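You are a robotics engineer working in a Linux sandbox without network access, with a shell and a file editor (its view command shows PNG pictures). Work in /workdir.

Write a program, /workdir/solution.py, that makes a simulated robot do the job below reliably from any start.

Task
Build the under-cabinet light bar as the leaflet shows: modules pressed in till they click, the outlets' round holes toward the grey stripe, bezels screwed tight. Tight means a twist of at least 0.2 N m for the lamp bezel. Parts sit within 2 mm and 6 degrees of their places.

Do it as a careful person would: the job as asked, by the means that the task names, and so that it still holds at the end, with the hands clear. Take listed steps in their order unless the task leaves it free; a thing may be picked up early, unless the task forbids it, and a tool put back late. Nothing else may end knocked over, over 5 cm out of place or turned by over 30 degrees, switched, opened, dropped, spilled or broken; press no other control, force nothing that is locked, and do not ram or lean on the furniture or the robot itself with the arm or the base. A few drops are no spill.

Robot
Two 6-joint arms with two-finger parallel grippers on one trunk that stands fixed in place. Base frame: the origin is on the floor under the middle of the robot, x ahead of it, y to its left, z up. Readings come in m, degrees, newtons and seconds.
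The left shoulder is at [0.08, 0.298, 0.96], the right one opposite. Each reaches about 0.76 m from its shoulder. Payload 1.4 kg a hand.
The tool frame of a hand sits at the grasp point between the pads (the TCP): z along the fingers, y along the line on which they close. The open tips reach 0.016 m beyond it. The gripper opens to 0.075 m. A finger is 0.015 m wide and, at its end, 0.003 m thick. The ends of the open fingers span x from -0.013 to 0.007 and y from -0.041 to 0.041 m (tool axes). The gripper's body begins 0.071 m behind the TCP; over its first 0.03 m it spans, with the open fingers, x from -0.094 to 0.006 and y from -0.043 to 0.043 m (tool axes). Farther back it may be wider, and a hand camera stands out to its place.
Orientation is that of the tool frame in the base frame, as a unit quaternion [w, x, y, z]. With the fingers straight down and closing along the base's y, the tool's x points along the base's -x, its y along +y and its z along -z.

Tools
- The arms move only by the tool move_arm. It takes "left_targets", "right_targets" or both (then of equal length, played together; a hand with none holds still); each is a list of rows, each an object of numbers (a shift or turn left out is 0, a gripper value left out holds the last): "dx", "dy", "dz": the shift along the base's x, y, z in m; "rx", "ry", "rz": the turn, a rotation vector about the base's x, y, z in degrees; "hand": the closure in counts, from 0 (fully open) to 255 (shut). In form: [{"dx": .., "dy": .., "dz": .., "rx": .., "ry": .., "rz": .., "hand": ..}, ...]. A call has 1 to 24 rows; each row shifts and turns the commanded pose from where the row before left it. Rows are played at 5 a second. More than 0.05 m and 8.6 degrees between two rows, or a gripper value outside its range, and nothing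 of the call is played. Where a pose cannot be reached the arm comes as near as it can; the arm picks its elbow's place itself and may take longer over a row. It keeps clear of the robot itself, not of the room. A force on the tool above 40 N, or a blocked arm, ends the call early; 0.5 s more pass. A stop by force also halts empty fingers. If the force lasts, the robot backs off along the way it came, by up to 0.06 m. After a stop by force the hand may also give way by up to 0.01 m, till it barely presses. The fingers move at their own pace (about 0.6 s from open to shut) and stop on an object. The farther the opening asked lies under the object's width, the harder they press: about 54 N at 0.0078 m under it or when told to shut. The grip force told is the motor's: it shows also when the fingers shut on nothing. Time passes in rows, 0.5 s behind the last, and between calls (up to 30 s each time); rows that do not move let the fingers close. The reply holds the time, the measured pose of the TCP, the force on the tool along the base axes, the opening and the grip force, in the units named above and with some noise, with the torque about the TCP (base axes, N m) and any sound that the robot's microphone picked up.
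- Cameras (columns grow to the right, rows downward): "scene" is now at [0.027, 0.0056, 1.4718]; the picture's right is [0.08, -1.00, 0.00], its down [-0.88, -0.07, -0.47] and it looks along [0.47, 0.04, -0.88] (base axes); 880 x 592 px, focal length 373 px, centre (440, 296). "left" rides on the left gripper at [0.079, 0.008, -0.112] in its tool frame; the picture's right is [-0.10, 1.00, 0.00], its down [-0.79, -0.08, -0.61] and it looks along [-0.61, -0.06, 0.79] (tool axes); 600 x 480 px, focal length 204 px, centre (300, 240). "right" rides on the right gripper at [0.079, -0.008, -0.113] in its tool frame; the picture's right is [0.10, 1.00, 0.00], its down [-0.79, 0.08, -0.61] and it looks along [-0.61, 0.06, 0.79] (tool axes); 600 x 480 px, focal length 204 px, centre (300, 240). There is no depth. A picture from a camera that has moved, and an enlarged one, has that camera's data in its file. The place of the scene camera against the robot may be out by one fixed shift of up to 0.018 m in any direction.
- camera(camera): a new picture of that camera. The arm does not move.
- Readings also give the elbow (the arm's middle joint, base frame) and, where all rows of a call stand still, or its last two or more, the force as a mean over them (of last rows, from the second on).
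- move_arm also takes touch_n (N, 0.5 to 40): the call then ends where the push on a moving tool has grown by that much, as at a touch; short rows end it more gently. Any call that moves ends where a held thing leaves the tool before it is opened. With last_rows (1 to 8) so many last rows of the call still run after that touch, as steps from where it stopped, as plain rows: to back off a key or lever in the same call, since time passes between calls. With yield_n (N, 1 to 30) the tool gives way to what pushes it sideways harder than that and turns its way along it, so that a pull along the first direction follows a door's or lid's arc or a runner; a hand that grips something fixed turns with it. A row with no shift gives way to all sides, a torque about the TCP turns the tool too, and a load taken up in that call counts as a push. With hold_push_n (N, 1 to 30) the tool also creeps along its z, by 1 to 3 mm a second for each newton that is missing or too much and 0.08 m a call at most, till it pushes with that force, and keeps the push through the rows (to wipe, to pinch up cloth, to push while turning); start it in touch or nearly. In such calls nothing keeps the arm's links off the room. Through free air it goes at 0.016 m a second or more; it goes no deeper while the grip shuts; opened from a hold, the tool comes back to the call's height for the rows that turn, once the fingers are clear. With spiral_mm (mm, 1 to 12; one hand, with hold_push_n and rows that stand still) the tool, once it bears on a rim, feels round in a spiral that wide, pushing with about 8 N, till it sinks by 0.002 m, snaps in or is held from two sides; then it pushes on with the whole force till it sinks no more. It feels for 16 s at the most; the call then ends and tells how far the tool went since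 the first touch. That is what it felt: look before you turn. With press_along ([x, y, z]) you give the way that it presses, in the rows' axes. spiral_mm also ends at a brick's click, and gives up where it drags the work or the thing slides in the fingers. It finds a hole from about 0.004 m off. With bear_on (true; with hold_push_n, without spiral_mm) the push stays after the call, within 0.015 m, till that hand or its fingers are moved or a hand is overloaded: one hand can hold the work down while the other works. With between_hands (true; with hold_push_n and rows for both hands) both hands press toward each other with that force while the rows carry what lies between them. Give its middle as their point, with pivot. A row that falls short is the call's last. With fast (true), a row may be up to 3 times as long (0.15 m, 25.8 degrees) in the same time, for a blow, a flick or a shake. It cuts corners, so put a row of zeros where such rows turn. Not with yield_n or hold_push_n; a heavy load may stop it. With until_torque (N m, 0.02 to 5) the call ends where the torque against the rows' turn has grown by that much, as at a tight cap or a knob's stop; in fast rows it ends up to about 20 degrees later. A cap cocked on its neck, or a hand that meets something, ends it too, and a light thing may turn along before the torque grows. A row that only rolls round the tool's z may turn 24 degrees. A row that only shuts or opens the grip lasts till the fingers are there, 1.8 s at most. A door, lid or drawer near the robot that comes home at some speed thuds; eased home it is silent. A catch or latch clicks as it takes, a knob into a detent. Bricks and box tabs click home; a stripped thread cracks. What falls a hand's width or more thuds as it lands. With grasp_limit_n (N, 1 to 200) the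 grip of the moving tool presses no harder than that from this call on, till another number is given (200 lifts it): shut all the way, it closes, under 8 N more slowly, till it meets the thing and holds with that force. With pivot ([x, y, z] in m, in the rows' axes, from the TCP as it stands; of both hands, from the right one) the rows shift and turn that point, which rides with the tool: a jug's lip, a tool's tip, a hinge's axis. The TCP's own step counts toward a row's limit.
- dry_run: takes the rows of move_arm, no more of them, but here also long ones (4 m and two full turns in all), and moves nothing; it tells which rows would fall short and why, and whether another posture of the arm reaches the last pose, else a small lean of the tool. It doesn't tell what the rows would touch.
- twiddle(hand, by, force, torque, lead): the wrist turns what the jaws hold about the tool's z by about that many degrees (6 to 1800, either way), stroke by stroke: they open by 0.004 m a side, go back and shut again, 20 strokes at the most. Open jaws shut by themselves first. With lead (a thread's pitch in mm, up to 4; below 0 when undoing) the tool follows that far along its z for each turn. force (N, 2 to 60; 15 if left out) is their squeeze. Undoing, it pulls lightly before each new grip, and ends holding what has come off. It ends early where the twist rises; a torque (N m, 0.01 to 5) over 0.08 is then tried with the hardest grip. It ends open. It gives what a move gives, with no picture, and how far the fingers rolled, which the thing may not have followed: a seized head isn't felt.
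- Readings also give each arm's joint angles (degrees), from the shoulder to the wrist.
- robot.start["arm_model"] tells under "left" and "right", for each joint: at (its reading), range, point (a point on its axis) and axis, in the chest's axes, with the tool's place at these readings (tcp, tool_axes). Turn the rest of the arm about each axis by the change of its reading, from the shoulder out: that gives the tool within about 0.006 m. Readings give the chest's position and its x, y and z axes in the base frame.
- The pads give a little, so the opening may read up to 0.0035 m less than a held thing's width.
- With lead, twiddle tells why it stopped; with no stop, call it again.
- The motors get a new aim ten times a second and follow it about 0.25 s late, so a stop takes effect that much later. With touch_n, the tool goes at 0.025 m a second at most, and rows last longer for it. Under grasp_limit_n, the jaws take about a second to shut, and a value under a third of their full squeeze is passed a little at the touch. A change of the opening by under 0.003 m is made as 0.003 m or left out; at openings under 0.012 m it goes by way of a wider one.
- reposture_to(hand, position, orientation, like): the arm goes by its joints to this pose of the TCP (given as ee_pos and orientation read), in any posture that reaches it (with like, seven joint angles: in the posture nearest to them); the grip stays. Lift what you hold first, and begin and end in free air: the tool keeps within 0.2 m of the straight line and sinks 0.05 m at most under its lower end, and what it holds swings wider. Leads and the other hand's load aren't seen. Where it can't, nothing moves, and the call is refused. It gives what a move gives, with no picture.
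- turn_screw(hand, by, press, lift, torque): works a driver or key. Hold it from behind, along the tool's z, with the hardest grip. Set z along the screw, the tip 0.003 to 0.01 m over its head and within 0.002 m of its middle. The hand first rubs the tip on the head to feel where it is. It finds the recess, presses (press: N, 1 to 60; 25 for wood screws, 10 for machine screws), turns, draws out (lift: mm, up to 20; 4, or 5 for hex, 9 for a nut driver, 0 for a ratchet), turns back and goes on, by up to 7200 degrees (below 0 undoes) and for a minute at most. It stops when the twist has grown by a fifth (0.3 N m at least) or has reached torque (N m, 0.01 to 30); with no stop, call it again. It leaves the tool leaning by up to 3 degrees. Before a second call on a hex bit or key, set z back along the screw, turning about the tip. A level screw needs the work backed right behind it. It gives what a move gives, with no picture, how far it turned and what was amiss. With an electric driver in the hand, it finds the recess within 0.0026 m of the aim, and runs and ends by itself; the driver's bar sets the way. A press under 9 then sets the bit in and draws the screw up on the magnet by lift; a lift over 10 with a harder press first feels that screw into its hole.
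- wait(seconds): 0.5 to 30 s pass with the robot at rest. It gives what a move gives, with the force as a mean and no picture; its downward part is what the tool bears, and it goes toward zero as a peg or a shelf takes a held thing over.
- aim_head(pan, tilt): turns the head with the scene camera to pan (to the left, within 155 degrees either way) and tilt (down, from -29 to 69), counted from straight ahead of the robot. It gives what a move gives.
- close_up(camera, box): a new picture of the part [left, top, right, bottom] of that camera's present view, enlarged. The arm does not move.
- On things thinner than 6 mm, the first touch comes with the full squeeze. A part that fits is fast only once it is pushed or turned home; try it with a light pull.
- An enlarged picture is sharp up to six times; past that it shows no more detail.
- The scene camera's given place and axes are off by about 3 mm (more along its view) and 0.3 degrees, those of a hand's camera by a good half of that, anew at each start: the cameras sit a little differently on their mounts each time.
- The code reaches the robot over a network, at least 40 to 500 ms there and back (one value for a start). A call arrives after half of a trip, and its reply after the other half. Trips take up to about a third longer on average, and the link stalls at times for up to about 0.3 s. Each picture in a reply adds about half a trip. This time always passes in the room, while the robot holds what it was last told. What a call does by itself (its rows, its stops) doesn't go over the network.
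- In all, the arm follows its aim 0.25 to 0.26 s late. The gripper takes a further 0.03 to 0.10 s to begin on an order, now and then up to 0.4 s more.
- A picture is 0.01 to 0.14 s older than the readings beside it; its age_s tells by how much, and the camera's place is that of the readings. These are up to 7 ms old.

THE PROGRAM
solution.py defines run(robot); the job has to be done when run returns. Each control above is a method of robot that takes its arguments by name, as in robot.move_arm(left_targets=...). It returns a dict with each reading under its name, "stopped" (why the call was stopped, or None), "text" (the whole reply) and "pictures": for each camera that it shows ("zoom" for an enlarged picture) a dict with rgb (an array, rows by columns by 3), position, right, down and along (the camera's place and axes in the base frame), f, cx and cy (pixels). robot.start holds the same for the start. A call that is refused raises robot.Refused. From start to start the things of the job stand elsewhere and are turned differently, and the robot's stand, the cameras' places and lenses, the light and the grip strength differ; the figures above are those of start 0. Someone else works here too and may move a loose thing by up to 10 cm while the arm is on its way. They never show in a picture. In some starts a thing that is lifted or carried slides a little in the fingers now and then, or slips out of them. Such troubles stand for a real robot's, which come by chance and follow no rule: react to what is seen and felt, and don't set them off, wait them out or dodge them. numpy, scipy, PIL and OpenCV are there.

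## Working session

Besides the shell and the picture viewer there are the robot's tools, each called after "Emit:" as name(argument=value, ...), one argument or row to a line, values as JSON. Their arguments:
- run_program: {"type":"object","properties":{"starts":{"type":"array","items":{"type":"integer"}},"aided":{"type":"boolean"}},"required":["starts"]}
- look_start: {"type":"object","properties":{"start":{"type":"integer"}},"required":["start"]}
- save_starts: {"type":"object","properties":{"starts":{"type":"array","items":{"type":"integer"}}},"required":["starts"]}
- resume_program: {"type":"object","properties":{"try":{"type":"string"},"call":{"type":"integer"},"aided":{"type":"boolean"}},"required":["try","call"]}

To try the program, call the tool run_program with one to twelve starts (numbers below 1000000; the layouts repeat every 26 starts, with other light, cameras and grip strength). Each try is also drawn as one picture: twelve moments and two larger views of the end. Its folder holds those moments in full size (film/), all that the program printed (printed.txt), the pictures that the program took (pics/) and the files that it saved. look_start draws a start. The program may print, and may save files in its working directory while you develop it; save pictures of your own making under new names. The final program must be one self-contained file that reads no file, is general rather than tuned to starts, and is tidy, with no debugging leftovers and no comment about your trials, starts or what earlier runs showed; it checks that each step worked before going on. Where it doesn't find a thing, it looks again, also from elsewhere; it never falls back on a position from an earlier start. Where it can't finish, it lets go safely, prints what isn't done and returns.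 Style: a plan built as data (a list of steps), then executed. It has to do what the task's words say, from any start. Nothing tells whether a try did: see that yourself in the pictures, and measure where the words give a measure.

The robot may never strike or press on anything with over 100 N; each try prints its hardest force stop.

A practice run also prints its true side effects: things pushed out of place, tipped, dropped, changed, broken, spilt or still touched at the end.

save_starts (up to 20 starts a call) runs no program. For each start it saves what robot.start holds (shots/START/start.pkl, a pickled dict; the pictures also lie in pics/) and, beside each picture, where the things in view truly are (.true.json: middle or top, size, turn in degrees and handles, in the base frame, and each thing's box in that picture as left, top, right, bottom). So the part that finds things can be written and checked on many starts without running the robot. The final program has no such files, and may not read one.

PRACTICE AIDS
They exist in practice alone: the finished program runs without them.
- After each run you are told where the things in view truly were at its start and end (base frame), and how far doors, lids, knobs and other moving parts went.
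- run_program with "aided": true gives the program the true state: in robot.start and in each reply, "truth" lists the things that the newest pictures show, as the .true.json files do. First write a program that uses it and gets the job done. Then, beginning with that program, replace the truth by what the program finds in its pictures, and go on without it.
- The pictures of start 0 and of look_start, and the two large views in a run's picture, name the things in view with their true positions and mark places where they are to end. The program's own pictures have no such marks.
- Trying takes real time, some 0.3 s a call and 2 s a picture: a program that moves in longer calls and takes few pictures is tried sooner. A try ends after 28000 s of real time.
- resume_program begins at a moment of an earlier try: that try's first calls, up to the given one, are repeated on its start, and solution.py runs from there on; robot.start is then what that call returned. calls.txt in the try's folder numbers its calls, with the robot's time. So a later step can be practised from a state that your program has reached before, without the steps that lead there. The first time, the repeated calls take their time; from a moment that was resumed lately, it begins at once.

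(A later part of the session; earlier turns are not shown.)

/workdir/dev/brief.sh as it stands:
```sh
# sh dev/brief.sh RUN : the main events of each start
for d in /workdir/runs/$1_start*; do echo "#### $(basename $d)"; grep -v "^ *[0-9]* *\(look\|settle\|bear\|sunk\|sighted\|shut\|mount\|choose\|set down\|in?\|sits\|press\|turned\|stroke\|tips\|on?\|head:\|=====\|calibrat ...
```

Emit:
run_program(
  starts=[36,37,38,52],
)

```text
start 36: the program ran to its end; ended at 1076 s after 578 calls; force stops 0; side effects: none; picture: runs/036_start36/film.png
truly, at the start (base frame, m): reflector middle [0.455, -0.077, 0.746], turned 36.0 degrees; frosted lens middle [0.679, -0.235, 0.746], turned 166.0 degrees; reflector middle [0.443, 0.024, 0.746], turned -179.0 degrees; frosted lens middle [0.376, -0.152, 0.746], turned -19.0 degrees; reflector middle [0.467, -0.24, 0.746], turned -130.0 degrees; frosted lens middle [0.458, -0.164, 0.746], turned -80.0 degrees; end cover middle [0.464, -0.347, 0.755], turned 137.0 degrees; end cover middle [0.353, 0.188, 0.755], turned -35.0 degrees; lamp module middle [0.433, 0.22, 0.75], turned -37.0 degrees; lamp module middle [0.328, 0.061, 0.75], turned 130.0 degrees; lamp bezel middle [0.674, 0.088, 0.759], turned -80.0 degrees; lamp module middle [0.409, 0.368, 0.75], turned 167.0 degrees; lamp bezel middle [0.679, -0.004, 0.759], turned -75.0 degrees; outlet module middle [0.687, -0.093, 0.756], turned -111.0 degrees; outlet module middle [0.477, 0.096, 0.756], turned 141.0 degrees; switch module middle [0.565, -0.375, 0.756], turned -34.0 degrees
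truly, at the end (base frame, m): reflector middle [0.455, -0.077, 0.746], turned 36.0 degrees; frosted lens middle [0.679, -0.235, 0.746], turned 166.0 degrees; reflector middle [0.443, 0.024, 0.746], turned -179.0 degrees; frosted lens middle [0.376, -0.152, 0.746], turned -19.0 degrees; reflector middle [0.467, -0.24, 0.746], turned -130.0 degrees; frosted lens middle [0.458, -0.164, 0.746], turned -80.0 degrees; end cover middle [0.575, -0.254, 0.758], turned -90.0 degrees; end cover middle [0.578, 0.192, 0.758], turned 90.0 degrees; lamp module middle [0.433, 0.22, 0.75], turned -37.0 degrees; lamp bezel middle [0.764, 0.196, 0.759], turned -109.0 degrees; lamp module middle [0.328, 0.061, 0.75], turned 130.0 degrees; lamp bezel middle [0.407, 0.118, 0.759], turned -119.0 degrees; lamp module middle [0.409, 0.368, 0.75], turned 167.0 degrees; lamp bezel middle [0.364, -0.027, 0.759], turned -49.0 degrees; outlet module middle [0.577, 0.031, 0.768], turned -92.0 degrees; outlet module middle [0.577, 0.079, 0.768], turned -91.0 degrees

start 37: the program ran to its end; ended at 1836 s after 1080 calls; force stops 0; side effects: none; picture: runs/036_start37/film.png
truly, at the start (base frame, m): reflector middle [0.317, 0.037, 0.746], turned 18.0 degrees; frosted lens middle [0.628, -0.189, 0.746], turned 37.0 degrees; reflector middle [0.437, -0.118, 0.746], turned 120.0 degrees; frosted lens middle [0.267, -0.171, 0.746], turned -97.0 degrees; reflector middle [0.362, -0.219, 0.746], turned -98.0 degrees; frosted lens middle [0.616, -0.308, 0.746], turned -143.0 degrees; end cover middle [0.732, -0.317, 0.755], turned -71.0 degrees; end cover middle [0.487, 0.261, 0.755], turned 48.0 degrees; lamp module middle [0.424, 0.027, 0.75], turned -56.0 degrees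; lamp bezel middle [0.283, 0.124, 0.759], turned -77.0 degrees; lamp module middle [0.248, 0.219, 0.75], turned 18.0 degrees; lamp bezel middle [0.565, 0.257, 0.759], turned 0.0 degrees; lamp module middle [0.384, 0.126, 0.75], turned -65.0 degrees; lamp bezel middle [0.539, -0.341, 0.759], turned 8.0 degrees; outlet module middle [0.639, 0.037, 0.756], turned -63.0 degrees; outlet module middle [0.34, -0.082, 0.756], turned -164.0 degrees
truly, at the end (base frame, m): frosted lens middle [0.525, -0.03, 0.802], turned 41.0 degrees; reflector middle [0.525, -0.03, 0.794], turned 119.0 degrees; frosted lens middle [0.526, 0.143, 0.802], turned -49.0 degrees; frosted lens middle [0.524, -0.202, 0.802], turned -114.0 degrees; end cover middle [0.523, -0.253, 0.758], turned -91.0 degrees; end cover middle [0.527, 0.193, 0.758], turned 89.0 degrees; lamp bezel middle [0.525, -0.03, 0.793], turned -110.0 degrees; lamp bezel middle [0.527, 0.142, 0.793], turned -20.0 degrees; lamp module middle [0.525, -0.03, 0.783], turned -87.0 degrees; lamp bezel middle [0.523, -0.202, 0.793], turned 20.0 degrees; outlet module middle [0.526, 0.032, 0.768], turned -91.0 degrees; outlet module middle [0.526, 0.08, 0.768], turned -91.0 degrees; charger module middle [0.524, -0.092, 0.768], turned -90.0 degrees; switch module middle [0.524, -0.14, 0.768], turned 89.0 degrees; blue border tile middle [0.437, 0.523, 0.745], turned 2.0 degrees; yellow border tile middle [0.437, 0.467, 0.745], turned -1.0 degrees

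start 38: the program ran to its end; ended at 1089 s after 630 calls; force stops 0; side effects: lb switch is still touched; picture: runs/036_start38/film.png
truly, at the start (base frame, m): reflector middle [0.457, 0.201, 0.746], turned -100.0 degrees; frosted lens middle [0.702, -0.028, 0.746], turned -137.0 degrees; reflector middle [0.376, 0.439, 0.746], turned -98.0 degrees; frosted lens middle [0.666, -0.118, 0.746], turned -31.0 degrees; reflector middle [0.481, 0.053, 0.746], turned -179.0 degrees; frosted lens middle [0.522, -0.179, 0.746], turned 70.0 degrees; end cover middle [0.701, -0.187, 0.755], turned 101.0 degrees; end cover middle [0.563, 0.426, 0.755], turned 169.0 degrees; lamp module middle [0.438, 0.291, 0.75], turned -45.0 degrees; lamp bezel middle [0.697, 0.28, 0.759], turned -131.0 degrees; lamp module middle [0.403, 0.14, 0.75], turned 14.0 degrees; lamp bezel middle [0.673, 0.433, 0.759], turned 62.0 degrees; lamp module middle [0.396, 0.021, 0.75], turned 90.0 degrees; lamp bezel middle [0.688, 0.103, 0.759], turned 23.0 degrees; outlet module middle [0.482, -0.001, 0.756], turned 95.0 degrees; outlet module middle [0.597, -0.209, 0.756], turned 71.0 degrees
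truly, at the end (base frame, m): reflector middle [0.457, 0.201, 0.746], turned -100.0 degrees; frosted lens middle [0.702, -0.028, 0.746], turned -137.0 degrees; reflector middle [0.376, 0.439, 0.746], turned -98.0 degrees; frosted lens middle [0.666, -0.118, 0.746], turned -31.0 degrees; frosted lens middle [0.522, -0.179, 0.746], turned 70.0 degrees; end cover middle [0.286, -0.165, 0.764], turned -144.0 degrees; end cover middle [0.647, 0.097, 0.758], turned 36.0 degrees; lamp module middle [0.438, 0.291, 0.75], turned -45.0 degrees; lamp bezel middle [0.697, 0.28, 0.759], turned -131.0 degrees; lamp module middle [0.403, 0.14, 0.75], turned 14.0 degrees; lamp bezel middle [0.673, 0.433, 0.759], turned 62.0 degrees; lamp module middle [0.396, 0.021, 0.75], turned 90.0 degrees; lamp bezel middle [0.697, 0.097, 0.759], turned 31.0 degrees; outlet module middle [0.556, 0.03, 0.769], turned -144.0 degrees; outlet module middle [0.517, 0.002, 0.77], turned -144.0 degrees; charger module middle [0.417, -0.07, 0.771], turned -143.0 degrees

start 52: the program ran to its end; ended at 1099 s after 641 calls; force stops 0; side effects: lb cone1 is still touched; picture: runs/036_start52/film.png
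truly, at the start (base frame, m): reflector middle [0.64, 0.439, 0.746], turned 83.0 degrees; frosted lens middle [0.233, -0.004, 0.746], turned -53.0 degrees; reflector middle [0.545, 0.397, 0.746], turned 177.0 degrees; frosted lens middle [0.401, 0.008, 0.746], turned 61.0 degrees; reflector middle [0.423, -0.074, 0.746], turned 30.0 degrees; frosted lens middle [0.473, -0.243, 0.746], turned -138.0 degrees; end cover middle [0.666, -0.216, 0.755], turned 18.0 degrees; end cover middle [0.319, 0.384, 0.755], turned -103.0 degrees; lamp module middle [0.428, 0.439, 0.75], turned 69.0 degrees; lamp bezel middle [0.645, 0.313, 0.759], turned -62.0 degrees; lamp module middle [0.445, 0.112, 0.75], turned 93.0 degrees; lamp bezel middle [0.359, 0.244, 0.759], turned 144.0 degrees; lamp module middle [0.641, 0.231, 0.75], turned 41.0 degrees; lamp bezel middle [0.645, 0.058, 0.759], turned -21.0 degrees; outlet module middle [0.569, -0.187, 0.756], turned -15.0 degrees; outlet module middle [0.433, -0.147, 0.756], turned -127.0 degrees
truly, at the end (base frame, m): reflector middle [0.64, 0.439, 0.746], turned 83.0 degrees; frosted lens middle [0.233, -0.004, 0.746], turned -53.0 degrees; reflector middle [0.523, 0.308, 0.809], turned 166.0 degrees; frosted lens middle [0.401, 0.008, 0.746], turned 61.0 degrees; reflector middle [0.423, -0.074, 0.746], turned 30.0 degrees; frosted lens middle [0.473, -0.243, 0.746], turned -138.0 degrees; end cover middle [0.525, -0.103, 0.758], turned -90.0 degrees; end cover middle [0.526, 0.344, 0.758], turned 90.0 degrees; lamp module middle [0.525, 0.292, 0.783], turned 48.0 degrees; lamp bezel middle [0.645, 0.313, 0.759], turned -62.0 degrees; lamp module middle [0.525, 0.12, 0.783], turned 104.0 degrees; lamp bezel middle [0.359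, 0.244, 0.759], turned 144.0 degrees; lamp module middle [0.525, -0.052, 0.784], turned 50.0 degrees; lamp bezel middle [0.645, 0.058, 0.759], turned -21.0 degrees; outlet module middle [0.525, 0.182, 0.768], turned -90.0 degrees; outlet module middle [0.525, 0.23, 0.768], turned -90.0 degrees
```

```bash
cd /workdir && sh dev/brief.sh 036 190
```

```text
#### 036_start36
  30 survey 18 cover(370,181)? cover(471,-353) outlet(701,-104) outlet(493,88) usb(708,-363) switch(571,-383) lamp(343,55) lamp(431,362) lamp(451,212) reflector(476,-247) reflector(467,-85) 
USB module: the usb isn't where it was
 331 survey 14 usb(620,-414)! switch(569,-388) lamp(456,209) lamp(346,54) lamp(436,358)! reflector(476,-251) reflector(469,-88) reflector(459,13) lens(468,-175) lens(387,-159) lens(688,-252)
 336   examine usb [ 621.  -414.8   94.9] 0.00 0.77 87.8
 336   examine usb [ 621.5 -415.8  -84.5] 0.63 0.77 88.0
 336   examine usb on its side [ 623.9 -417.8  -84.5] 0.33 0.31 -5.6
 336   examine usb on end [ 616.4 -414.1    2. ] 0.27 0.38 11.7
 336   examine usb upside down [ 618.  -413.3    2. ] 0.30 0.32 -4.1
 450 gather bezel [695.3 -22.2] 18.14989602907436 1005.500581015861
 456   examine bezel [695.3 -22.2   0. ] 0.00 0.86 121.3
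 456   examine bezel [693.8 -25.2 180. ] 0.75 0.86 121.3
 456   examine bezel on its side [706.4 -19.2  26. ] 0.37 0.29 -7.7
 456   examine bezel upside down [691.8 -26.2 180. ] 0.44 0.42 18.5
 458 gather bezel [693.5 -25.5] 8.570453856502223 1005.5071297785128
 479 gather bezel [692.6  69.9] 2.460364815383454 17.673319509559114
 487   examine bezel [692.6  69.9   0. ] 0.00 0.79 98.5
 487   examine bezel [691.6  65.9 180. ] 0.74 0.78 96.8
 487   examine bezel on its side [695.3  64.2 -22.5] 0.47 0.34 0.3
 487   examine bezel upside down [690.1  66.4 180. ] 0.39 0.35 3.5
 489 gather bezel [691.   66.4] 1.5203612952559027 17.65855547841008
 509 gather bezel [787.4 176.5] 1007.0000080012423 1007.0000080012423
left lamp: it isn't clear how the bezel lies
 521 survey 12 lamp(344,51) lamp(455,207) lamp(436,356)! reflector(473,-254) reflector(466,-90) reflector(458,10) lens(385,-162) lens(466,-176) lens(686,-255)! bezel(377,-37) bezel(425,106) 
 521 gather bezel [786.3 172.8] 1007.0000002715711 1007.0000002715711
left lamp: it isn't clear how the bezel lies
 529 survey 12 lamp(455,207) lamp(344,51) lamp(436,356)! reflector(473,-254) reflector(466,-90) reflector(458,10) lens(466,-176) lens(385,-162) lens(686,-255)! bezel(377,-37) bezel(425,105) 
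 529 gather bezel [786.  172.8] 1007.0000002535166 1007.0000002535166
left lamp: it isn't clear how the bezel lies
 537 survey 12 lamp(455,207) lamp(344,51) lamp(436,356)! reflector(473,-254) reflector(466,-90) reflector(458,10) lens(466,-176) lens(385,-162) lens(686,-255)! bezel(377,-37) bezel(424,105) 
 537 gather bezel [786.  172.9] 1007.0000002666123 1007.0000002666123
left lamp: it isn't clear how the bezel lies
 545 survey 12 lamp(455,207) lamp(344,51) lamp(436,356)! reflector(473,-254) reflector(466,-90) reflector(458,10) lens(466,-176) lens(385,-162) lens(686,-255)! bezel(377,-36) bezel(425,105) 
 545 gather bezel [786.  172.9] 1007.0000002752072 1007.0000002752072
left lamp: it isn't clear how the bezel lies
 553 survey 12 lamp(455,207) lamp(344,51) lamp(436,356)! reflector(473,-254) reflector(466,-90) reflector(458,10) lens(466,-176) lens(385,-162) lens(686,-255)! bezel(377,-36) bezel(424,105) 
 553 gather bezel [786.  172.9] 1007.0000002810062 1007.0000002810062
left lamp: it isn't clear how the bezel lies
 561 survey 12 lamp(455,207) lamp(344,51) lamp(436,356)! reflector(473,-254) reflector(466,-90) reflector(458,10) lens(466,-176) lens(385,-162) lens(686,-255)! bezel(377,-36) bezel(425,105) 
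 561 gather bezel [786.  172.9] 1007.0000002855842 1007.0000002855842
left lamp: it isn't clear how the bezel lies
 569 survey 12 lamp(455,207) lamp(344,52) lamp(436,356)! reflector(473,-254) reflector(466,-90) reflector(458,10) lens(466,-176) lens(385,-162) lens(686,-255)! bezel(377,-36) bezel(425,105) 
 569 gather bezel [786.  171.9] 1007.0000000031771 1007.0000000031771
left lamp: it isn't clear how the bezel lies
 577 survey 12 lamp(455,207) lamp(344,52) lamp(436,356)! reflector(473,-254) reflector(466,-90) reflector(458,10) lens(466,-176) lens(385,-162) lens(686,-255)! bezel(377,-36) bezel(425,105) 
 577 gather bezel [786.  172.9] 1007.0000002921473 1007.0000002921473
left lamp: it isn't clear how the bezel lies
 578 GAVE UP
0:45@30 1:216@127 2:327@185 3:438@245 4:565@311 t1:584@319 5:767@415 6:827@450 t2:943@509 t3:955@521 t4:970@529 t5:986@537 t6:1001@545 t7:1016@553 t8:1032@561 t9:1046@569 t10:1061@577 
#### 036_start37
  30 survey 18 cover(488,262) cover(734,-314) outlet(342,-81) outlet(640,38) usb(707,-394) switch(369,-362) lamp(251,219) lamp(386,127) lamp(427,27) reflector(365,-217) reflector(439,-116) r
 633   line up 41.37843546272894 -60.62156453727106 9
 642   pinched 38.4
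 647   pinched 38.4
 683   line up 84.21822356368244 -17.781776436317553 24
 692   pinched 38.4
 695   pinched 38.4
 731   line up 71.73847939872363 -30.261520601276374 6
 740   pinched 38.4
 746   pinched 38.4
1080 FINISHED
0:40@30 1:160@111 2:276@188 3:341@228 4:402@270 5:477@315 6:535@354 7:595@391 8:666@436 9:747@491 10:805@529 11:861@566 12:909@600 13:995@651 14:1074@699 15:1154@750 16:1376@856 17:1608@971 18:1824@1075 
#### 036_start38
  30 survey 18 cover(686,-187)? cover(551,425)? outlet(467,-1) outlet(582,-209) usb(292,-124) switch(378,-179) lamp(391,139) lamp(426,290) lamp(383,20) reflector(467,52) reflector(364,439) r
switch: the switch doesn't go into its seat
switch: the left arm didn't get where it was sent
switch: the left arm didn't get where it was sent
 472 survey 3 bezel(662,434) bezel(685,281) bezel(684,98)!
 472   stray? 397 -79 busy 0.406  0.46  on its side 0.37  on end 0.34  upside down 0.35
 472   stray? 370 -91 busy 0.404  0.62  on its side 0.43  on end 0.42  upside down 0.45
 472   stray? 310 -129 busy 0.341  0.43  on its side 0.41  on end 0.31  upside down 0.39
 472   stray? 451 -30 busy 0.336  0.41  on its side 0.39  on end 0.29  upside down 0.33
 472   stray? 485 -169 busy 0.273  0.30  on its side 0.34  on end 0.28  upside down 0.27
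 472 survey 1 switch(376,-101)! bezel(662,434) bezel(685,281) bezel(684,98)!
 472   stray? 402 -64 busy 0.338  0.37  on its side 0.33  upside down 0.43  leaning 0.51
 472   stray? 310 -129 busy 0.341  0.56  on its side 0.48  upside down 0.61  leaning 0.76
 472   stray? 451 -30 busy 0.336  0.53  on its side 0.45  upside down 0.61  leaning 0.67
 472   stray? 344 -143 busy 0.276  0.56  on its side 0.53  upside down 0.68  leaning 0.85
 472   stray? 485 -169 busy 0.273  0.49  on its side 0.47  upside down 0.62  leaning 0.66
 472 survey 1 switch(376,-101)! lamp leaning(329,-140)! bezel(662,434) bezel(685,281) bezel(684,98)!
 472   stray? 402 -64 busy 0.338  0.30  on its side 0.49  upside down 0.40
 472   stray? 451 -30 busy 0.336  0.42  on its side 0.45  upside down 0.50
 472   stray? 303 -107 busy 0.299  0.05  on its side 0.32  upside down 0.06
 472   stray? 485 -169 busy 0.273  0.35  on its side 0.51  upside down 0.43
 472   stray? 340 -72 busy 0.277  0.09  on its side 0.32  upside down 0.09
 472 survey 1 switch(376,-101)! lamp leaning(329,-140)! reflector on its side(508,-176)! bezel(662,434) bezel(685,281) bezel(684,98)!
 472   stray? 402 -64 busy 0.338  0.43  on its side 0.30  upside down 0.34
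 472   stray? 451 -30 busy 0.336  0.59  on its side 0.53  upside down 0.51
 472   stray? 303 -107 busy 0.299  0.08  on its side 0.28  upside down 0.06
 472   stray? 340 -72 busy 0.277  0.13  on its side 0.29  upside down 0.12
 472   stray? 472 33 busy 0.392  0.35  on its side 0.41  upside down 0.33
 472 survey 1 switch(376,-101)! lamp leaning(329,-140)! reflector on its side(508,-176)! lens(468,-35)! bezel(662,434) bezel(685,281) bezel(684,98)!
 477 survey 6 switch(376,-101)! lamp leaning(329,-140)! lamp(390,142)! lamp(383,23)! reflector on its side(508,-176)! reflector(467,55)! reflector(444,203)! lens(468,-35)! bezel(662,434) bez
 477   stray? 383 -162 busy 0.245  0.20  on its side 0.15  upside down 0.22
 477   stray? 426 -104 busy 0.219  0.35  on its side 0.43  upside down 0.29
 477   stray? 409 -28 busy 0.259  0.14  on its side 0.15  upside down 0.13
 477   stray? 323 -87 busy 0.225  0.06  on its side 0.24  upside down 0.10
 477   stray? 383 -234 busy 0.111  0.11  on its side 0.08  upside down 0.19
 477 survey 1 switch(376,-101)! lamp leaning(329,-140)! lamp(390,142)! lamp(383,23)! reflector on its side(508,-176)! reflector(467,55)! reflector(444,203)! lens(468,-35)! lens on its side(4
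 484 survey 8 switch(376,-101)! lamp leaning(329,-140)! lamp(390,142)! lamp(383,23)! reflector on its side(508,-176)! reflector(467,55)! reflector(444,203)! lens(468,-35)! lens on its side(4
 484   stray? 401 -62 busy 0.286  0.35  on its side 0.32  upside down 0.33
 484   stray? 315 -109 busy 0.242  0.37  on its side 0.48  upside down 0.35
 484   stray? 328 -184 busy 0.217  0.28  on its side 0.32  upside down 0.25
 484   stray? 301 -143 busy 0.218  0.34  on its side 0.28  upside down 0.34
 484   stray? 454 -88 busy 0.190  0.22  on its side 0.35  upside down 0.15
 484 survey 1 switch(376,-101)! lamp leaning(329,-140)! lamp(390,142)! lamp(383,23)! reflector on its side(508,-176)! reflector(467,55)! reflector(444,203)! lens(468,-35)! lens on its side(4
 491 survey 11 switch(376,-101)! lamp leaning(329,-140)! lamp(390,142)! lamp(383,23)! reflector on its side(508,-176)! reflector(467,55)! reflector(444,203)! lens(468,-35)! lens on its side(
 498   examine switch [ 376.1 -101.2  -54.5] 0.00 0.37 7.8
 498   examine switch [377.1 -84.2  36. ] 0.29 0.44 20.9
 498   examine switch on its side [ 367.1  -99.5 -142.5] 0.37 0.35 3.5
 498   examine switch on end [394.5 -77.9  39.5] 0.27 0.28 -13.4
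 498   examine switch upside down [ 369.1 -104.2   28. ] 0.30 0.32 -3.5
switch: the right hand doesn't come to rest where it should
switch: the right arm didn't get where it was sent
 547 survey 3 lamp leaning(329,-140)! reflector on its side(508,-176)! lens on its side(414,-94)! bezel(662,434) bezel(686,281) bezel(684,97)!
 547   stray? 369 -87 busy 0.399  0.57  on its side 0.41  on end 0.37  upside down 0.44
 547   stray? 450 -26 busy 0.326  0.41  on its side 0.38  on end 0.29  upside down 0.32
 547   stray? 471 34 busy 0.389  0.28  on its side 0.28  on end 0.23  upside down 0.25
 547   stray? 305 -104 busy 0.304  0.20  on its side 0.15  on end 0.18  upside down 0.16
 547   stray? 372 21 busy 0.306  0.38  on its side 0.36  on end 0.34  upside down 0.36
 547 survey 1 switch(375,-100)! lamp leaning(329,-140)! reflector on its side(508,-176)! lens on its side(414,-94)! bezel(662,434) bezel(686,281) bezel(684,97)!
 547   stray? 400 -56 busy 0.336  0.38  on its side 0.32  upside down 0.42  leaning 0.50
 547   stray? 450 -26 busy 0.326  0.51  on its side 0.44  upside down 0.60  leaning 0.61
 547   stray? 471 34 busy 0.389  0.27  on its side 0.38  upside down 0.32  leaning 0.50
 547   stray? 305 -104 busy 0.304  0.03  on its side 0.21  upside down 0.07  leaning 0.19
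 547   stray? 372 21 busy 0.306  0.83  on its side 0.47  upside down 0.71  leaning 0.78
 547 survey 1 switch(375,-100)! lamp leaning(329,-140)! lamp(384,23)! reflector on its side(508,-176)! lens on its side(414,-94)! bezel(662,434) bezel(686,281) bezel(684,97)!
 547   stray? 400 -56 busy 0.336  0.27  on its side 0.44  upside down 0.33
 547   stray? 450 -26 busy 0.326  0.39  on its side 0.45  upside down 0.46
 547   stray? 471 34 busy 0.389  0.36  on its side 0.37  upside down 0.31
 547   stray? 305 -104 busy 0.304  0.06  on its side 0.33  upside down 0.05
 547   stray? 487 -34 busy 0.298  0.46  on its side 0.48  upside down 0.54
 547 survey 1 switch(375,-100)! lamp leaning(329,-140)! lamp(384,23)! reflector on its side(508,-176)! reflector upside down(476,-35)! lens on its side(414,-94)! bezel(662,434) bezel(686,281
 547   stray? 400 -56 busy 0.336  0.38  on its side 0.30  upside down 0.35
 547   stray? 471 34 busy 0.389  0.38  on its side 0.43  upside down 0.35
 547   stray? 305 -104 busy 0.304  0.07  on its side 0.28  upside down 0.05
 547   stray? 436 -5 busy 0.287  0.10  on its side 0.28  upside down 0.05
 547   stray? 506 5 busy 0.316  0.31  on its side 0.32  upside down 0.26
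 547 survey 1 switch(375,-100)! lamp leaning(329,-140)! lamp(384,23)! reflector on its side(508,-176)! reflector upside down(476,-35)! lens on its side(414,-94)! lens(415,-68)! bezel(662,434
 552 survey 6 switch(375,-100)! lamp leaning(329,-140)! lamp(384,23)! lamp(390,141)! reflector on its side(508,-176)! reflector upside down(476,-35)! reflector(467,55)! lens on its side(414,
 552   stray? 424 -16 busy 0.266  0.07  on its side 0.16  upside down 0.02
 552   stray? 383 -160 busy 0.244  0.20  on its side 0.14  upside down 0.22
 552   stray? 377 -44 busy 0.223  0.07  on its side 0.13  upside down 0.07
 552   stray? 327 -82 busy 0.226  0.05  on its side 0.21  upside down 0.05
 552   stray? 446 -55 busy 0.228  0.28  on its side 0.27  upside down 0.25
 552 survey 0 switch(375,-100)! lamp leaning(329,-140)! lamp(384,23)! lamp(390,141)! reflector on its side(508,-176)! reflector upside down(476,-35)! reflector(467,55)! lens on its side(414,
 559 survey 6 switch(375,-100)! lamp leaning(329,-140)! lamp(384,23)! lamp(390,141)! reflector on its side(508,-176)! reflector upside down(476,-35)! reflector(467,55)! lens on its side(414,
 559   stray? 315 -108 busy 0.239  0.36  on its side 0.48  upside down 0.34
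 559   stray? 448 -11 busy 0.239  0.35  on its side 0.36  upside down 0.35
 559   stray? 386 -46 busy 0.202  0.10  on its side 0.25  upside down 0.09
 559   stray? 467 -83 busy 0.221  0.16  on its side 0.42  upside down 0.16
 559   stray? 396 -132 busy 0.160  0.16  on its side 0.31  upside down 0.15
 559 survey 1 switch(375,-100)! lamp leaning(329,-140)! lamp(384,23)! lamp(390,141)! reflector on its side(508,-176)! reflector upside down(476,-35)! reflector(467,55)! lens on its side(414,
 566 survey 12 switch(375,-100)! lamp leaning(329,-140)! lamp(384,23)! lamp(390,141)! reflector on its side(508,-176)! reflector upside down(476,-35)! reflector(467,55)! lens on its side(414
 573   examine switch [ 375.2 -100.7  123.5] 0.00 0.39 10.6
 573   examine switch [396.2 -79.7 -52.5] 0.29 0.44 22.7
 573   examine switch on its side [ 366.7  -97.5 -142.5] 0.35 0.30 -6.2
 573   examine switch on end [394.1 -75.8  39.5] 0.27 0.27 -14.7
 573   examine switch upside down [ 369.7 -102.2 -150. ] 0.31 0.35 4.8
switch: the switch isn't where it was
 586 survey 3 lamp leaning(329,-140)! reflector on its side(508,-176)! reflector upside down(476,-35)! lens on its side(414,-94)! bezel(662,434) bezel(686,281) bezel(684,97)!
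 586   stray? 369 -88 busy 0.399  0.55  on its side 0.41  on end 0.37  upside down 0.44
 586   stray? 304 -105 busy 0.306  0.21  on its side 0.15  on end 0.18  upside down 0.16
 586   stray? 470 33 busy 0.388  0.28  on its side 0.26  on end 0.22  upside down 0.26
 586   stray? 372 21 busy 0.307  0.37  on its side 0.35  on end 0.33  upside down 0.36
 586   stray? 434 -6 busy 0.284  0.22  on its side 0.24  on end 0.23  upside down 0.14
 586 survey 1 switch(375,-100)! lamp leaning(329,-140)! reflector on its side(508,-176)! reflector upside down(476,-35)! lens on its side(414,-94)! bezel(662,434) bezel(686,281) bezel(684,97
 586   stray? 400 -57 busy 0.338  0.38  on its side 0.32  upside down 0.42  leaning 0.51
 586   stray? 303 -105 busy 0.306  0.04  on its side 0.20  upside down 0.07  leaning 0.19
 586   stray? 343 -68 busy 0.278  0.14  on its side 0.21  upside down 0.15  leaning 0.22
 586   stray? 470 33 busy 0.388  0.29  on its side 0.40  upside down 0.31  leaning 0.48
 586   stray? 372 21 busy 0.307  0.83  on its side 0.47  upside down 0.71  leaning 0.78
 586 survey 1 switch(375,-100)! lamp leaning(329,-140)! lamp(384,23)! reflector on its side(508,-176)! reflector upside down(476,-35)! lens on its side(414,-94)! bezel(662,434) bezel(686,281
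 586   stray? 400 -57 busy 0.338  0.26  on its side 0.44  upside down 0.33
 586   stray? 303 -105 busy 0.306  0.05  on its side 0.33  upside down 0.06
 586   stray? 343 -68 busy 0.278  0.09  on its side 0.34  upside down 0.11
 586   stray? 470 33 busy 0.388  0.33  on its side 0.38  upside down 0.32
 586   stray? 435 -6 busy 0.285  0.08  on its side 0.34  upside down 0.09
 586 survey 1 switch(375,-100)! lamp leaning(329,-140)! lamp(384,23)! reflector on its side(508,-176)! reflector upside down(476,-35)! reflector on its side(401,-53)! lens on its side(414,-9
 586   stray? 303 -105 busy 0.306  0.07  on its side 0.29  upside down 0.05
 586   stray? 341 -69 busy 0.279  0.13  on its side 0.28  upside down 0.12
 586   stray? 470 33 busy 0.388  0.37  on its side 0.40  upside down 0.35
 586   stray? 437 -5 busy 0.285  0.10  on its side 0.28  upside down 0.07
 586   stray? 506 2 busy 0.313  0.30  on its side 0.32  upside down 0.25
 586 survey 1 switch(375,-100)! lamp leaning(329,-140)! lamp(384,23)! reflector on its side(508,-176)! reflector upside down(476,-35)! reflector on its side(401,-53)! lens on its side(414,-9
 591 survey 6 switch(375,-100)! lamp leaning(329,-140)! lamp(384,23)! lamp(390,143)! reflector on its side(508,-176)! reflector upside down(476,-35)! reflector on its side(401,-53)! lens on 
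 591   stray? 424 -17 busy 0.262  0.09  on its side 0.16  upside down 0.06
 591   stray? 324 -85 busy 0.221  0.06  on its side 0.24  upside down 0.06
 591   stray? 385 -160 busy 0.223  0.18  on its side 0.16  upside down 0.20
 591   stray? 371 -47 busy 0.214  0.07  on its side 0.09  upside down 0.06
 591   stray? 446 -55 busy 0.219  0.29  on its side 0.27  upside down 0.25
 591 survey 0 switch(375,-100)! lamp leaning(329,-140)! lamp(384,23)! lamp(390,143)! reflector on its side(508,-176)! reflector upside down(476,-35)! reflector on its side(401,-53)! lens on 
 598 survey 6 switch(375,-100)! lamp leaning(329,-140)! lamp(384,23)! lamp(390,143)! reflector on its side(508,-176)! reflector upside down(476,-35)! reflector on its side(401,-53)! lens on 
 598   stray? 314 -107 busy 0.247  0.37  on its side 0.48  upside down 0.35
 598   stray? 447 -11 busy 0.252  0.33  on its side 0.42  upside down 0.31
 598   stray? 465 -81 busy 0.217  0.16  on its side 0.41  upside down 0.16
 598   stray? 377 -44 busy 0.171  0.06  on its side 0.18  upside down 0.06
 598   stray? 330 -177 busy 0.185  0.27  on its side 0.29  upside down 0.24
 598 survey 1 switch(375,-100)! lamp leaning(329,-140)! lamp(384,23)! lamp(390,143)! reflector on its side(508,-176)! reflector upside down(476,-35)! reflector on its side(401,-53)! lens on 
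 605 survey 12 switch(375,-100)! lamp leaning(329,-140)! lamp(384,23)! lamp(390,143)! reflector on its side(508,-176)! reflector upside down(476,-35)! reflector on its side(401,-53)! lens on
 610   examine switch [ 375.2 -100.9  123.5] 0.00 0.68 67.6
 610   examine switch [ 379.7 -116.4   35.5] 0.51 0.49 32.5
 610   examine switch on its side [ 379.5 -114.8  125.5] 0.51 0.42 16.5
 610   examine switch on end [ 377.  -120.8  -52.5] 0.32 0.39 12.9
 610   examine switch upside down [ 381.2 -116.4  125.5] 0.52 0.48 34.9
switch: there is no room to set the switch down
switch: there is no room to set the switch down
switch: there is no room to set the switch down
withdrawing: there is no room to set the switch down
withdrawing: there is no room to set the switch down
withdrawing: there is no room to set the switch down
 630 GAVE UP
0:35@30 1:133@99 2:234@163 3:326@226 4:429@291 5:484@330 t1:633@447 t2:637@449 t3:656@460 t4:833@531 t5:839@535 t6:942@575 t7:1081@625 t8:1083@626 t9:1084@627 
#### 036_start52
  30 survey 18 cover(665,-219) cover(322,381) outlet(569,-189) outlet(433,-147)? usb(302,-3) switch(650,-34) lamp(643,228) lamp(447,110) lamp(432,437) reflector(424,-75) reflector(643,437) r
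left reflector: the reflector doesn't go into its seat
left reflector: there is no room to set the reflector down
left reflector: there is no room to set the reflector down
left reflector: there is no room to set the reflector down
left reflector: there is no room to set the reflector down
left reflector: there is no room to set the reflector down
left reflector: there is no room to set the reflector down
left reflector: there is no room to set the reflector down
left reflector: there is no room to set the reflector down
withdrawing: there is no room to set the reflector down
withdrawing: there is no room to set the reflector down
withdrawing: there is no room to set the reflector down
 641 GAVE UP
0:43@30 1:151@84 2:304@166 3:383@212 4:558@304 5:616@339 6:692@383 7:759@423 8:818@461 9:877@499 t1:1076@630 t2:1078@631 t3:1080@632 t4:1082@633 t5:1084@634 t6:1086@635 t7:1088@636 t8:1090@637 t9:1092@638 
```

View /workdir/runs/036_start38/film.png

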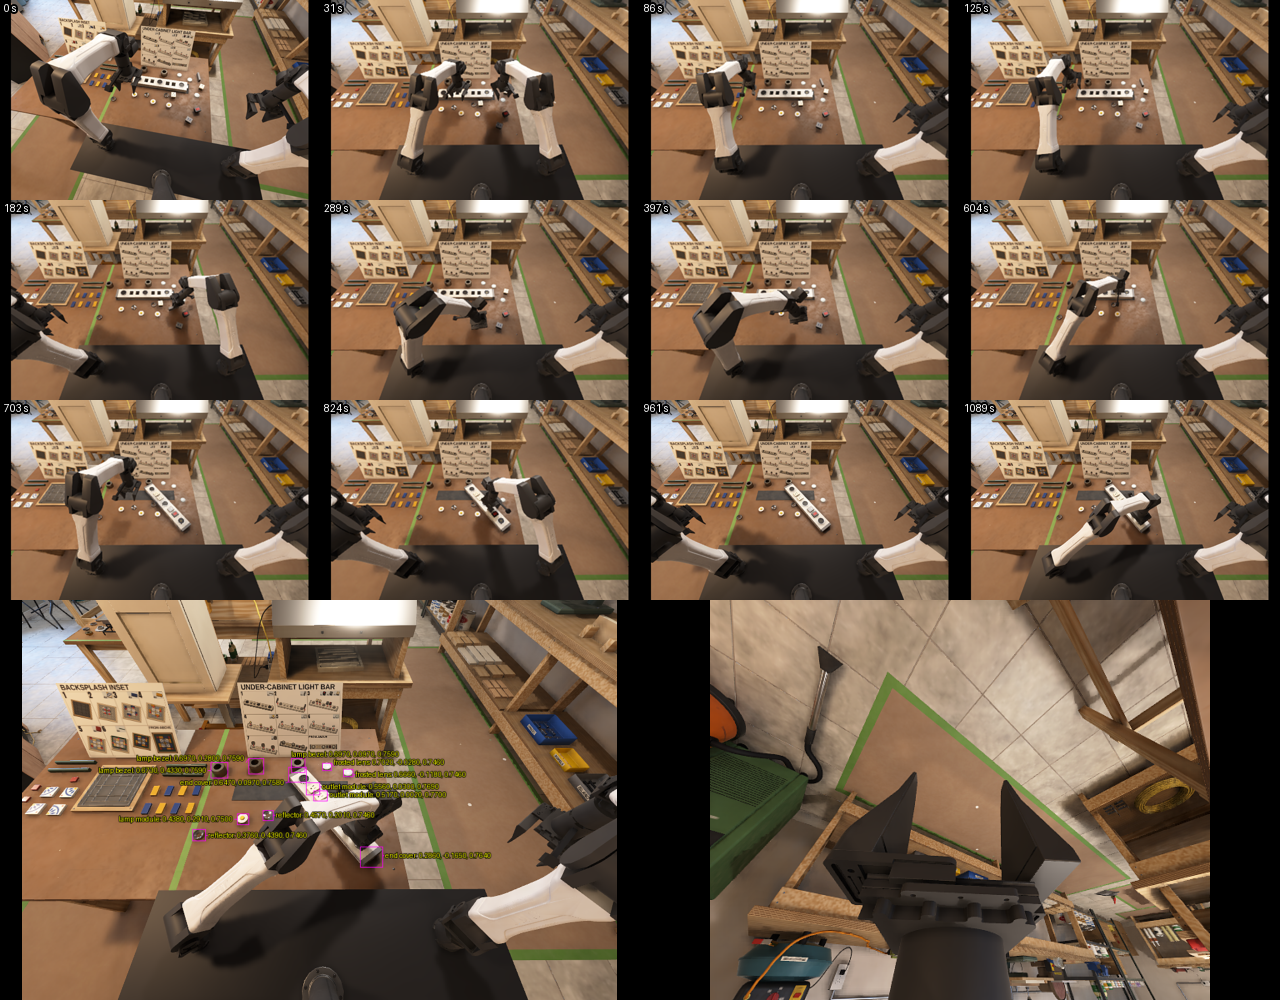

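```bash
cd /workdir && awk '$1>=330 && $1<=470 || $1=="switch:"' runs/036_start38/out.txt | cut -c1-210 | head -190
```

```text
 330   look 0.85 [-1.  -0.1  0.3 -0.2  0.9  0.6] bar 0.92 [561.  121.1   0.2]
 330   sits [-1.  -0.1  0.3 -0.2  0.9  0.6]
 330 CKPT 5 t=484
 330 ===== switch
 330 choose switch [ 378.2 -179.3  115.1] left [  2.8  56.  180.   39.    0. ]
 336   look 0.87 [-0.4 -0.4  0.   0.   0.  -0. ] bar 0.71 [561.2 121.3   0.1]
 336   sighted switch [-0.4 -0.4  0.   0.   0.  -0. ] facing 1.00
 336   settle [ 2.4 -0.5 20.9]
 337   settle [-0.4 -0.9  3. ]
 339   look 0.73 [ 0.4  0.3  0.   0.   0.  -0.1]
 339   settle [-1.4  0.7 -1.2]
 340   shut 34.0
 342   look 0.65 [ 0.1 -0.1  0.2  0.3  1.   0.2]
 342   mount cost 2.8 held [ 1.2 -0.3  0.8 -0.1  1.6  0.3]
 347   look 0.63 [ 0.  -0.   0.3  0.3  0.2  0. ] bar 0.84 [562.1 120.6   0.2]
 350   bear [-3.1  2.5 20.   5.   4.8  0.1] [ 0.  0. -3.]
 351   bear [-0.7 -1.3 14.   4.7  4.7 -0. ] [ 1.2 -1.  -3. ]
 352   bear [-0.1  0.3  2.4  1.   0.   0.3] [ 0.  0. -3.]
 353   sunk [-0.1 -0.2  0.4 -0.7  0.4  0.2] 0.0
 356   look 0.70 [-0.9 -0.2  0.8  0.3  1.7  0.8] bar 0.76 [561.4 121.7   0.2]
 356   in? [-2.7 -0.2  1.8 -1.   2.3  1.1]
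 360   look 0.67 [-0.3 -0.1  0.2  0.1  0.5  0.2] bar 0.89 [562.1 121.4   0.2]
 363   bear [-2.8  2.2 20.8  4.7  4.7 -0.3] [ 0.  0. -3.]
 364   bear [-0.4 -1.4 12.1  4.7  4.8 -0. ] [ 1.2 -1.  -3. ]
 365   bear [-0.3 -0.4  2.6  1.   0.5 -0.1] [ 0.  0. -3.]
 366   sunk [ 0.1  1.   0.3 -0.3  0.4 -0.2] 0.0
 369   look 0.76 [-1.1 -0.4  1.   0.3  3.3  1.3] bar 0.76 [561.2 121.3   0.1]
 369   in? [-2.8 -0.5  1.8 -0.4  3.3  1.3]
 373   look 0.66 [-0.5 -0.9  1.   0.4  2.7  3.4] bar 0.87 [562.8 121.4   0.2]
 376   bear [-3.8  4.6 22.3  4.8  4.9 -0.1] [ 0.  0. -3.]
 377   bear [ 0.4  0.6 19.5  4.4  4.7  0.1] [ 1.3 -1.  -3. ]
 378   bear [ 0.2  0.6 19.4 -0.  -0.1  0.6] [ 0.  0. -3.]
 379   sunk [ 0.2 -0.8 18.7 -0.   0.2  0.8] 0.0
 382   look 0.66 [-0.7 -1.   1.8  0.6  4.6  3.7] bar 0.82 [561.3 121.7   0.3]
 382   in? [-2.4 -1.2 20.5  0.2  2.3  1. ]
 386   look 0.55 [-0.7 -0.9  1.6  0.4  4.2  3.5] bar 0.87 [562.9 120.2   0.2]
 387   look 0.54 [-0.7 -0.9  1.6  0.4  4.1  3.5]
 388   look 0.57 [-0.6 -0.9  1.6  0.3  4.   3.5]
 391   bear [-4.3  3.9 23.   5.8  4.1 -0.1] [ 0.  0. -3.]
 392   bear [-2.3 -0.4 21.6  5.6  4.3 -0.4] [ 1.1 -1.2 -3. ]
 393   bear [-1.6  0.6 21.7  5.6  4.3 -0.3] [ 2.  -1.2 -3. ]
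 394   bear [-2.   3.1 21.6  1.7 -0.5 -0. ] [ 1.  -0.6 -3. ]
 395   sunk [ 2.9 -2.8 20.7 -1.7  0.4 -0.1] 0.0
 396   sunk [ 2.9 -2.7 20.7 -1.7  0.4 -0.1] 0.0
 399   look 0.64 [-0.2 -0.9  1.3  0.5  2.9  3.5] bar 0.81 [562.4 122.5   0.3]
 399   in? [ 1.9 -1.3 21.3 -1.8 -0.5  0. ]
 400   sunk [ 4.2 -0.5 18.  -0.2  0.2 -0.3] 2.5
 401   sunk [ 4.3 -0.5 17.7 -0.3  0.4 -0.2] 2.5
 404   look 0.69 [-0.4 -0.9  1.9  0.6  3.9  3.6] bar 0.78 [562.3 122.2   0.2]
 404   in? [ 1.3 -1.6 21.7 -0.2  1.7  0.1]
 408   look 0.63 [-0.2 -0.9  1.   0.5  2.4  3.6] bar 0.58 [564.1 119.5   0. ]
 411   bear [-3.1  1.9 20.2  4.9  5.1  0. ] [ 0.  0. -3.]
 412   bear [-0.6  0.6 19.5  5.1  5.1  0.1] [ 1.2 -1.  -3. ]
 413   bear [ 0.6 -0.5 20.1  5.1  5.2 -0. ] [ 1.6 -1.6 -3. ]
 414   bear [ 0.9 -1.1 20.3  5.1  5.1  0.2] [ 2.1 -2.2 -3. ]
 415   bear [ 1.  -1.1 20.4  5.1  5.1  0.2] [ 2.7 -2.5 -3. ]
 416   bear [ 0.6 -1.  20.3  5.   5.1  0.3] [ 3.2 -3.1 -3. ]
 417   bear [-0.7  0.5 19.6  0.8 -0.   1.1] [ 0.9 -0.8 -3. ]
 418   sunk [ 0.5 -1.5 18.8 -0.6  0.3  1.3] 0.0
 419   sunk [ 0.4 -1.5 18.8 -0.6  0.4  1.3] 0.0
 422   look 0.72 [ 0.  -0.9  1.3  0.6  2.4  3.7] bar 0.82 [561.9 121.5   0.2]
 422   in? [-1.6 -0.8 20.2 -0.9  0.7  1.2]
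 423   sunk [ 0.2  0.  16.6  0.3  1.1  1.3] 2.5
 424   sunk [ 0.6 -1.5  1.7 -0.1  1.   2. ] 2.5
 425   sunk [ 0.3 -0.6 -0.9  0.1  1.2  1.9] 2.5
 428   look 0.64 [-1.  -0.9  1.9 -0.1  5.5  3. ] bar 0.77 [562.  122.5   0.3]
 428   in? [-2.9 -0.6  2.8 -0.7  4.8  1.5]
 432   look 0.63 [-0.8 -0.8  1.8  0.3  4.4  3.5] bar 0.73 [565.1 120.2   0.1]
 435   bear [-6.1  4.7 22.4  4.9  4.9  0. ] [ 0.  0. -3.]
 436   bear [-0.5 -0.8 18.8  4.7  4.3 -0. ] [ 1.3 -1.  -3. ]
 437   bear [-2.9  3.  16.5  1.2 -0.1  0.8] [ 0.  0. -3.]
 438   sunk [ 0.8 -1.3 18.1 -0.8  0.7  0.8] 0.0
 441   look 0.68 [ 0.1 -0.8  1.1  0.4  2.4  3.5] bar 0.81 [562.8 121.5   0.2]
 441   in? [-1.7 -1.6 19.2 -1.  -0.9  0.9]
 442   sunk [ 1.7 -0.1  8.2  0.3  0.8  1.5] 2.5
 443   ** heard: snap
 443   sunk [ 1.7 -1.  -2.1  0.2  1.3  2. ] 2.5
 446   look 0.75 [-1.8 -1.   2.  -0.6  5.2  2.6] bar 0.77 [563.1 121.9   0.2]
 446   in? [-3.1 -1.   1.8 -0.9  4.7  1.4]
switch: the switch doesn't go into its seat
 447 CKPT t1 t=633
switch: the left arm didn't get where it was sent
 449 CKPT t2 t=637
 454   look 0.48 [-1.4 -0.2  0.5  0.   2.4  1.1]
 455   look 0.49 [-1.4  0.1  0.4  0.3  2.3  0.6]
 459   set down [ 4.1  6.5 19.1  0.   1.7 -3.6]
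switch: the left arm didn't get where it was sent
 460 CKPT t3 t=656
switch: the right hand doesn't come to rest where it should
switch: the right arm didn't get where it was sent
switch: the switch isn't where it was
switch: there is no room to set the switch down
switch: there is no room to set the switch down
switch: there is no room to set the switch down
```

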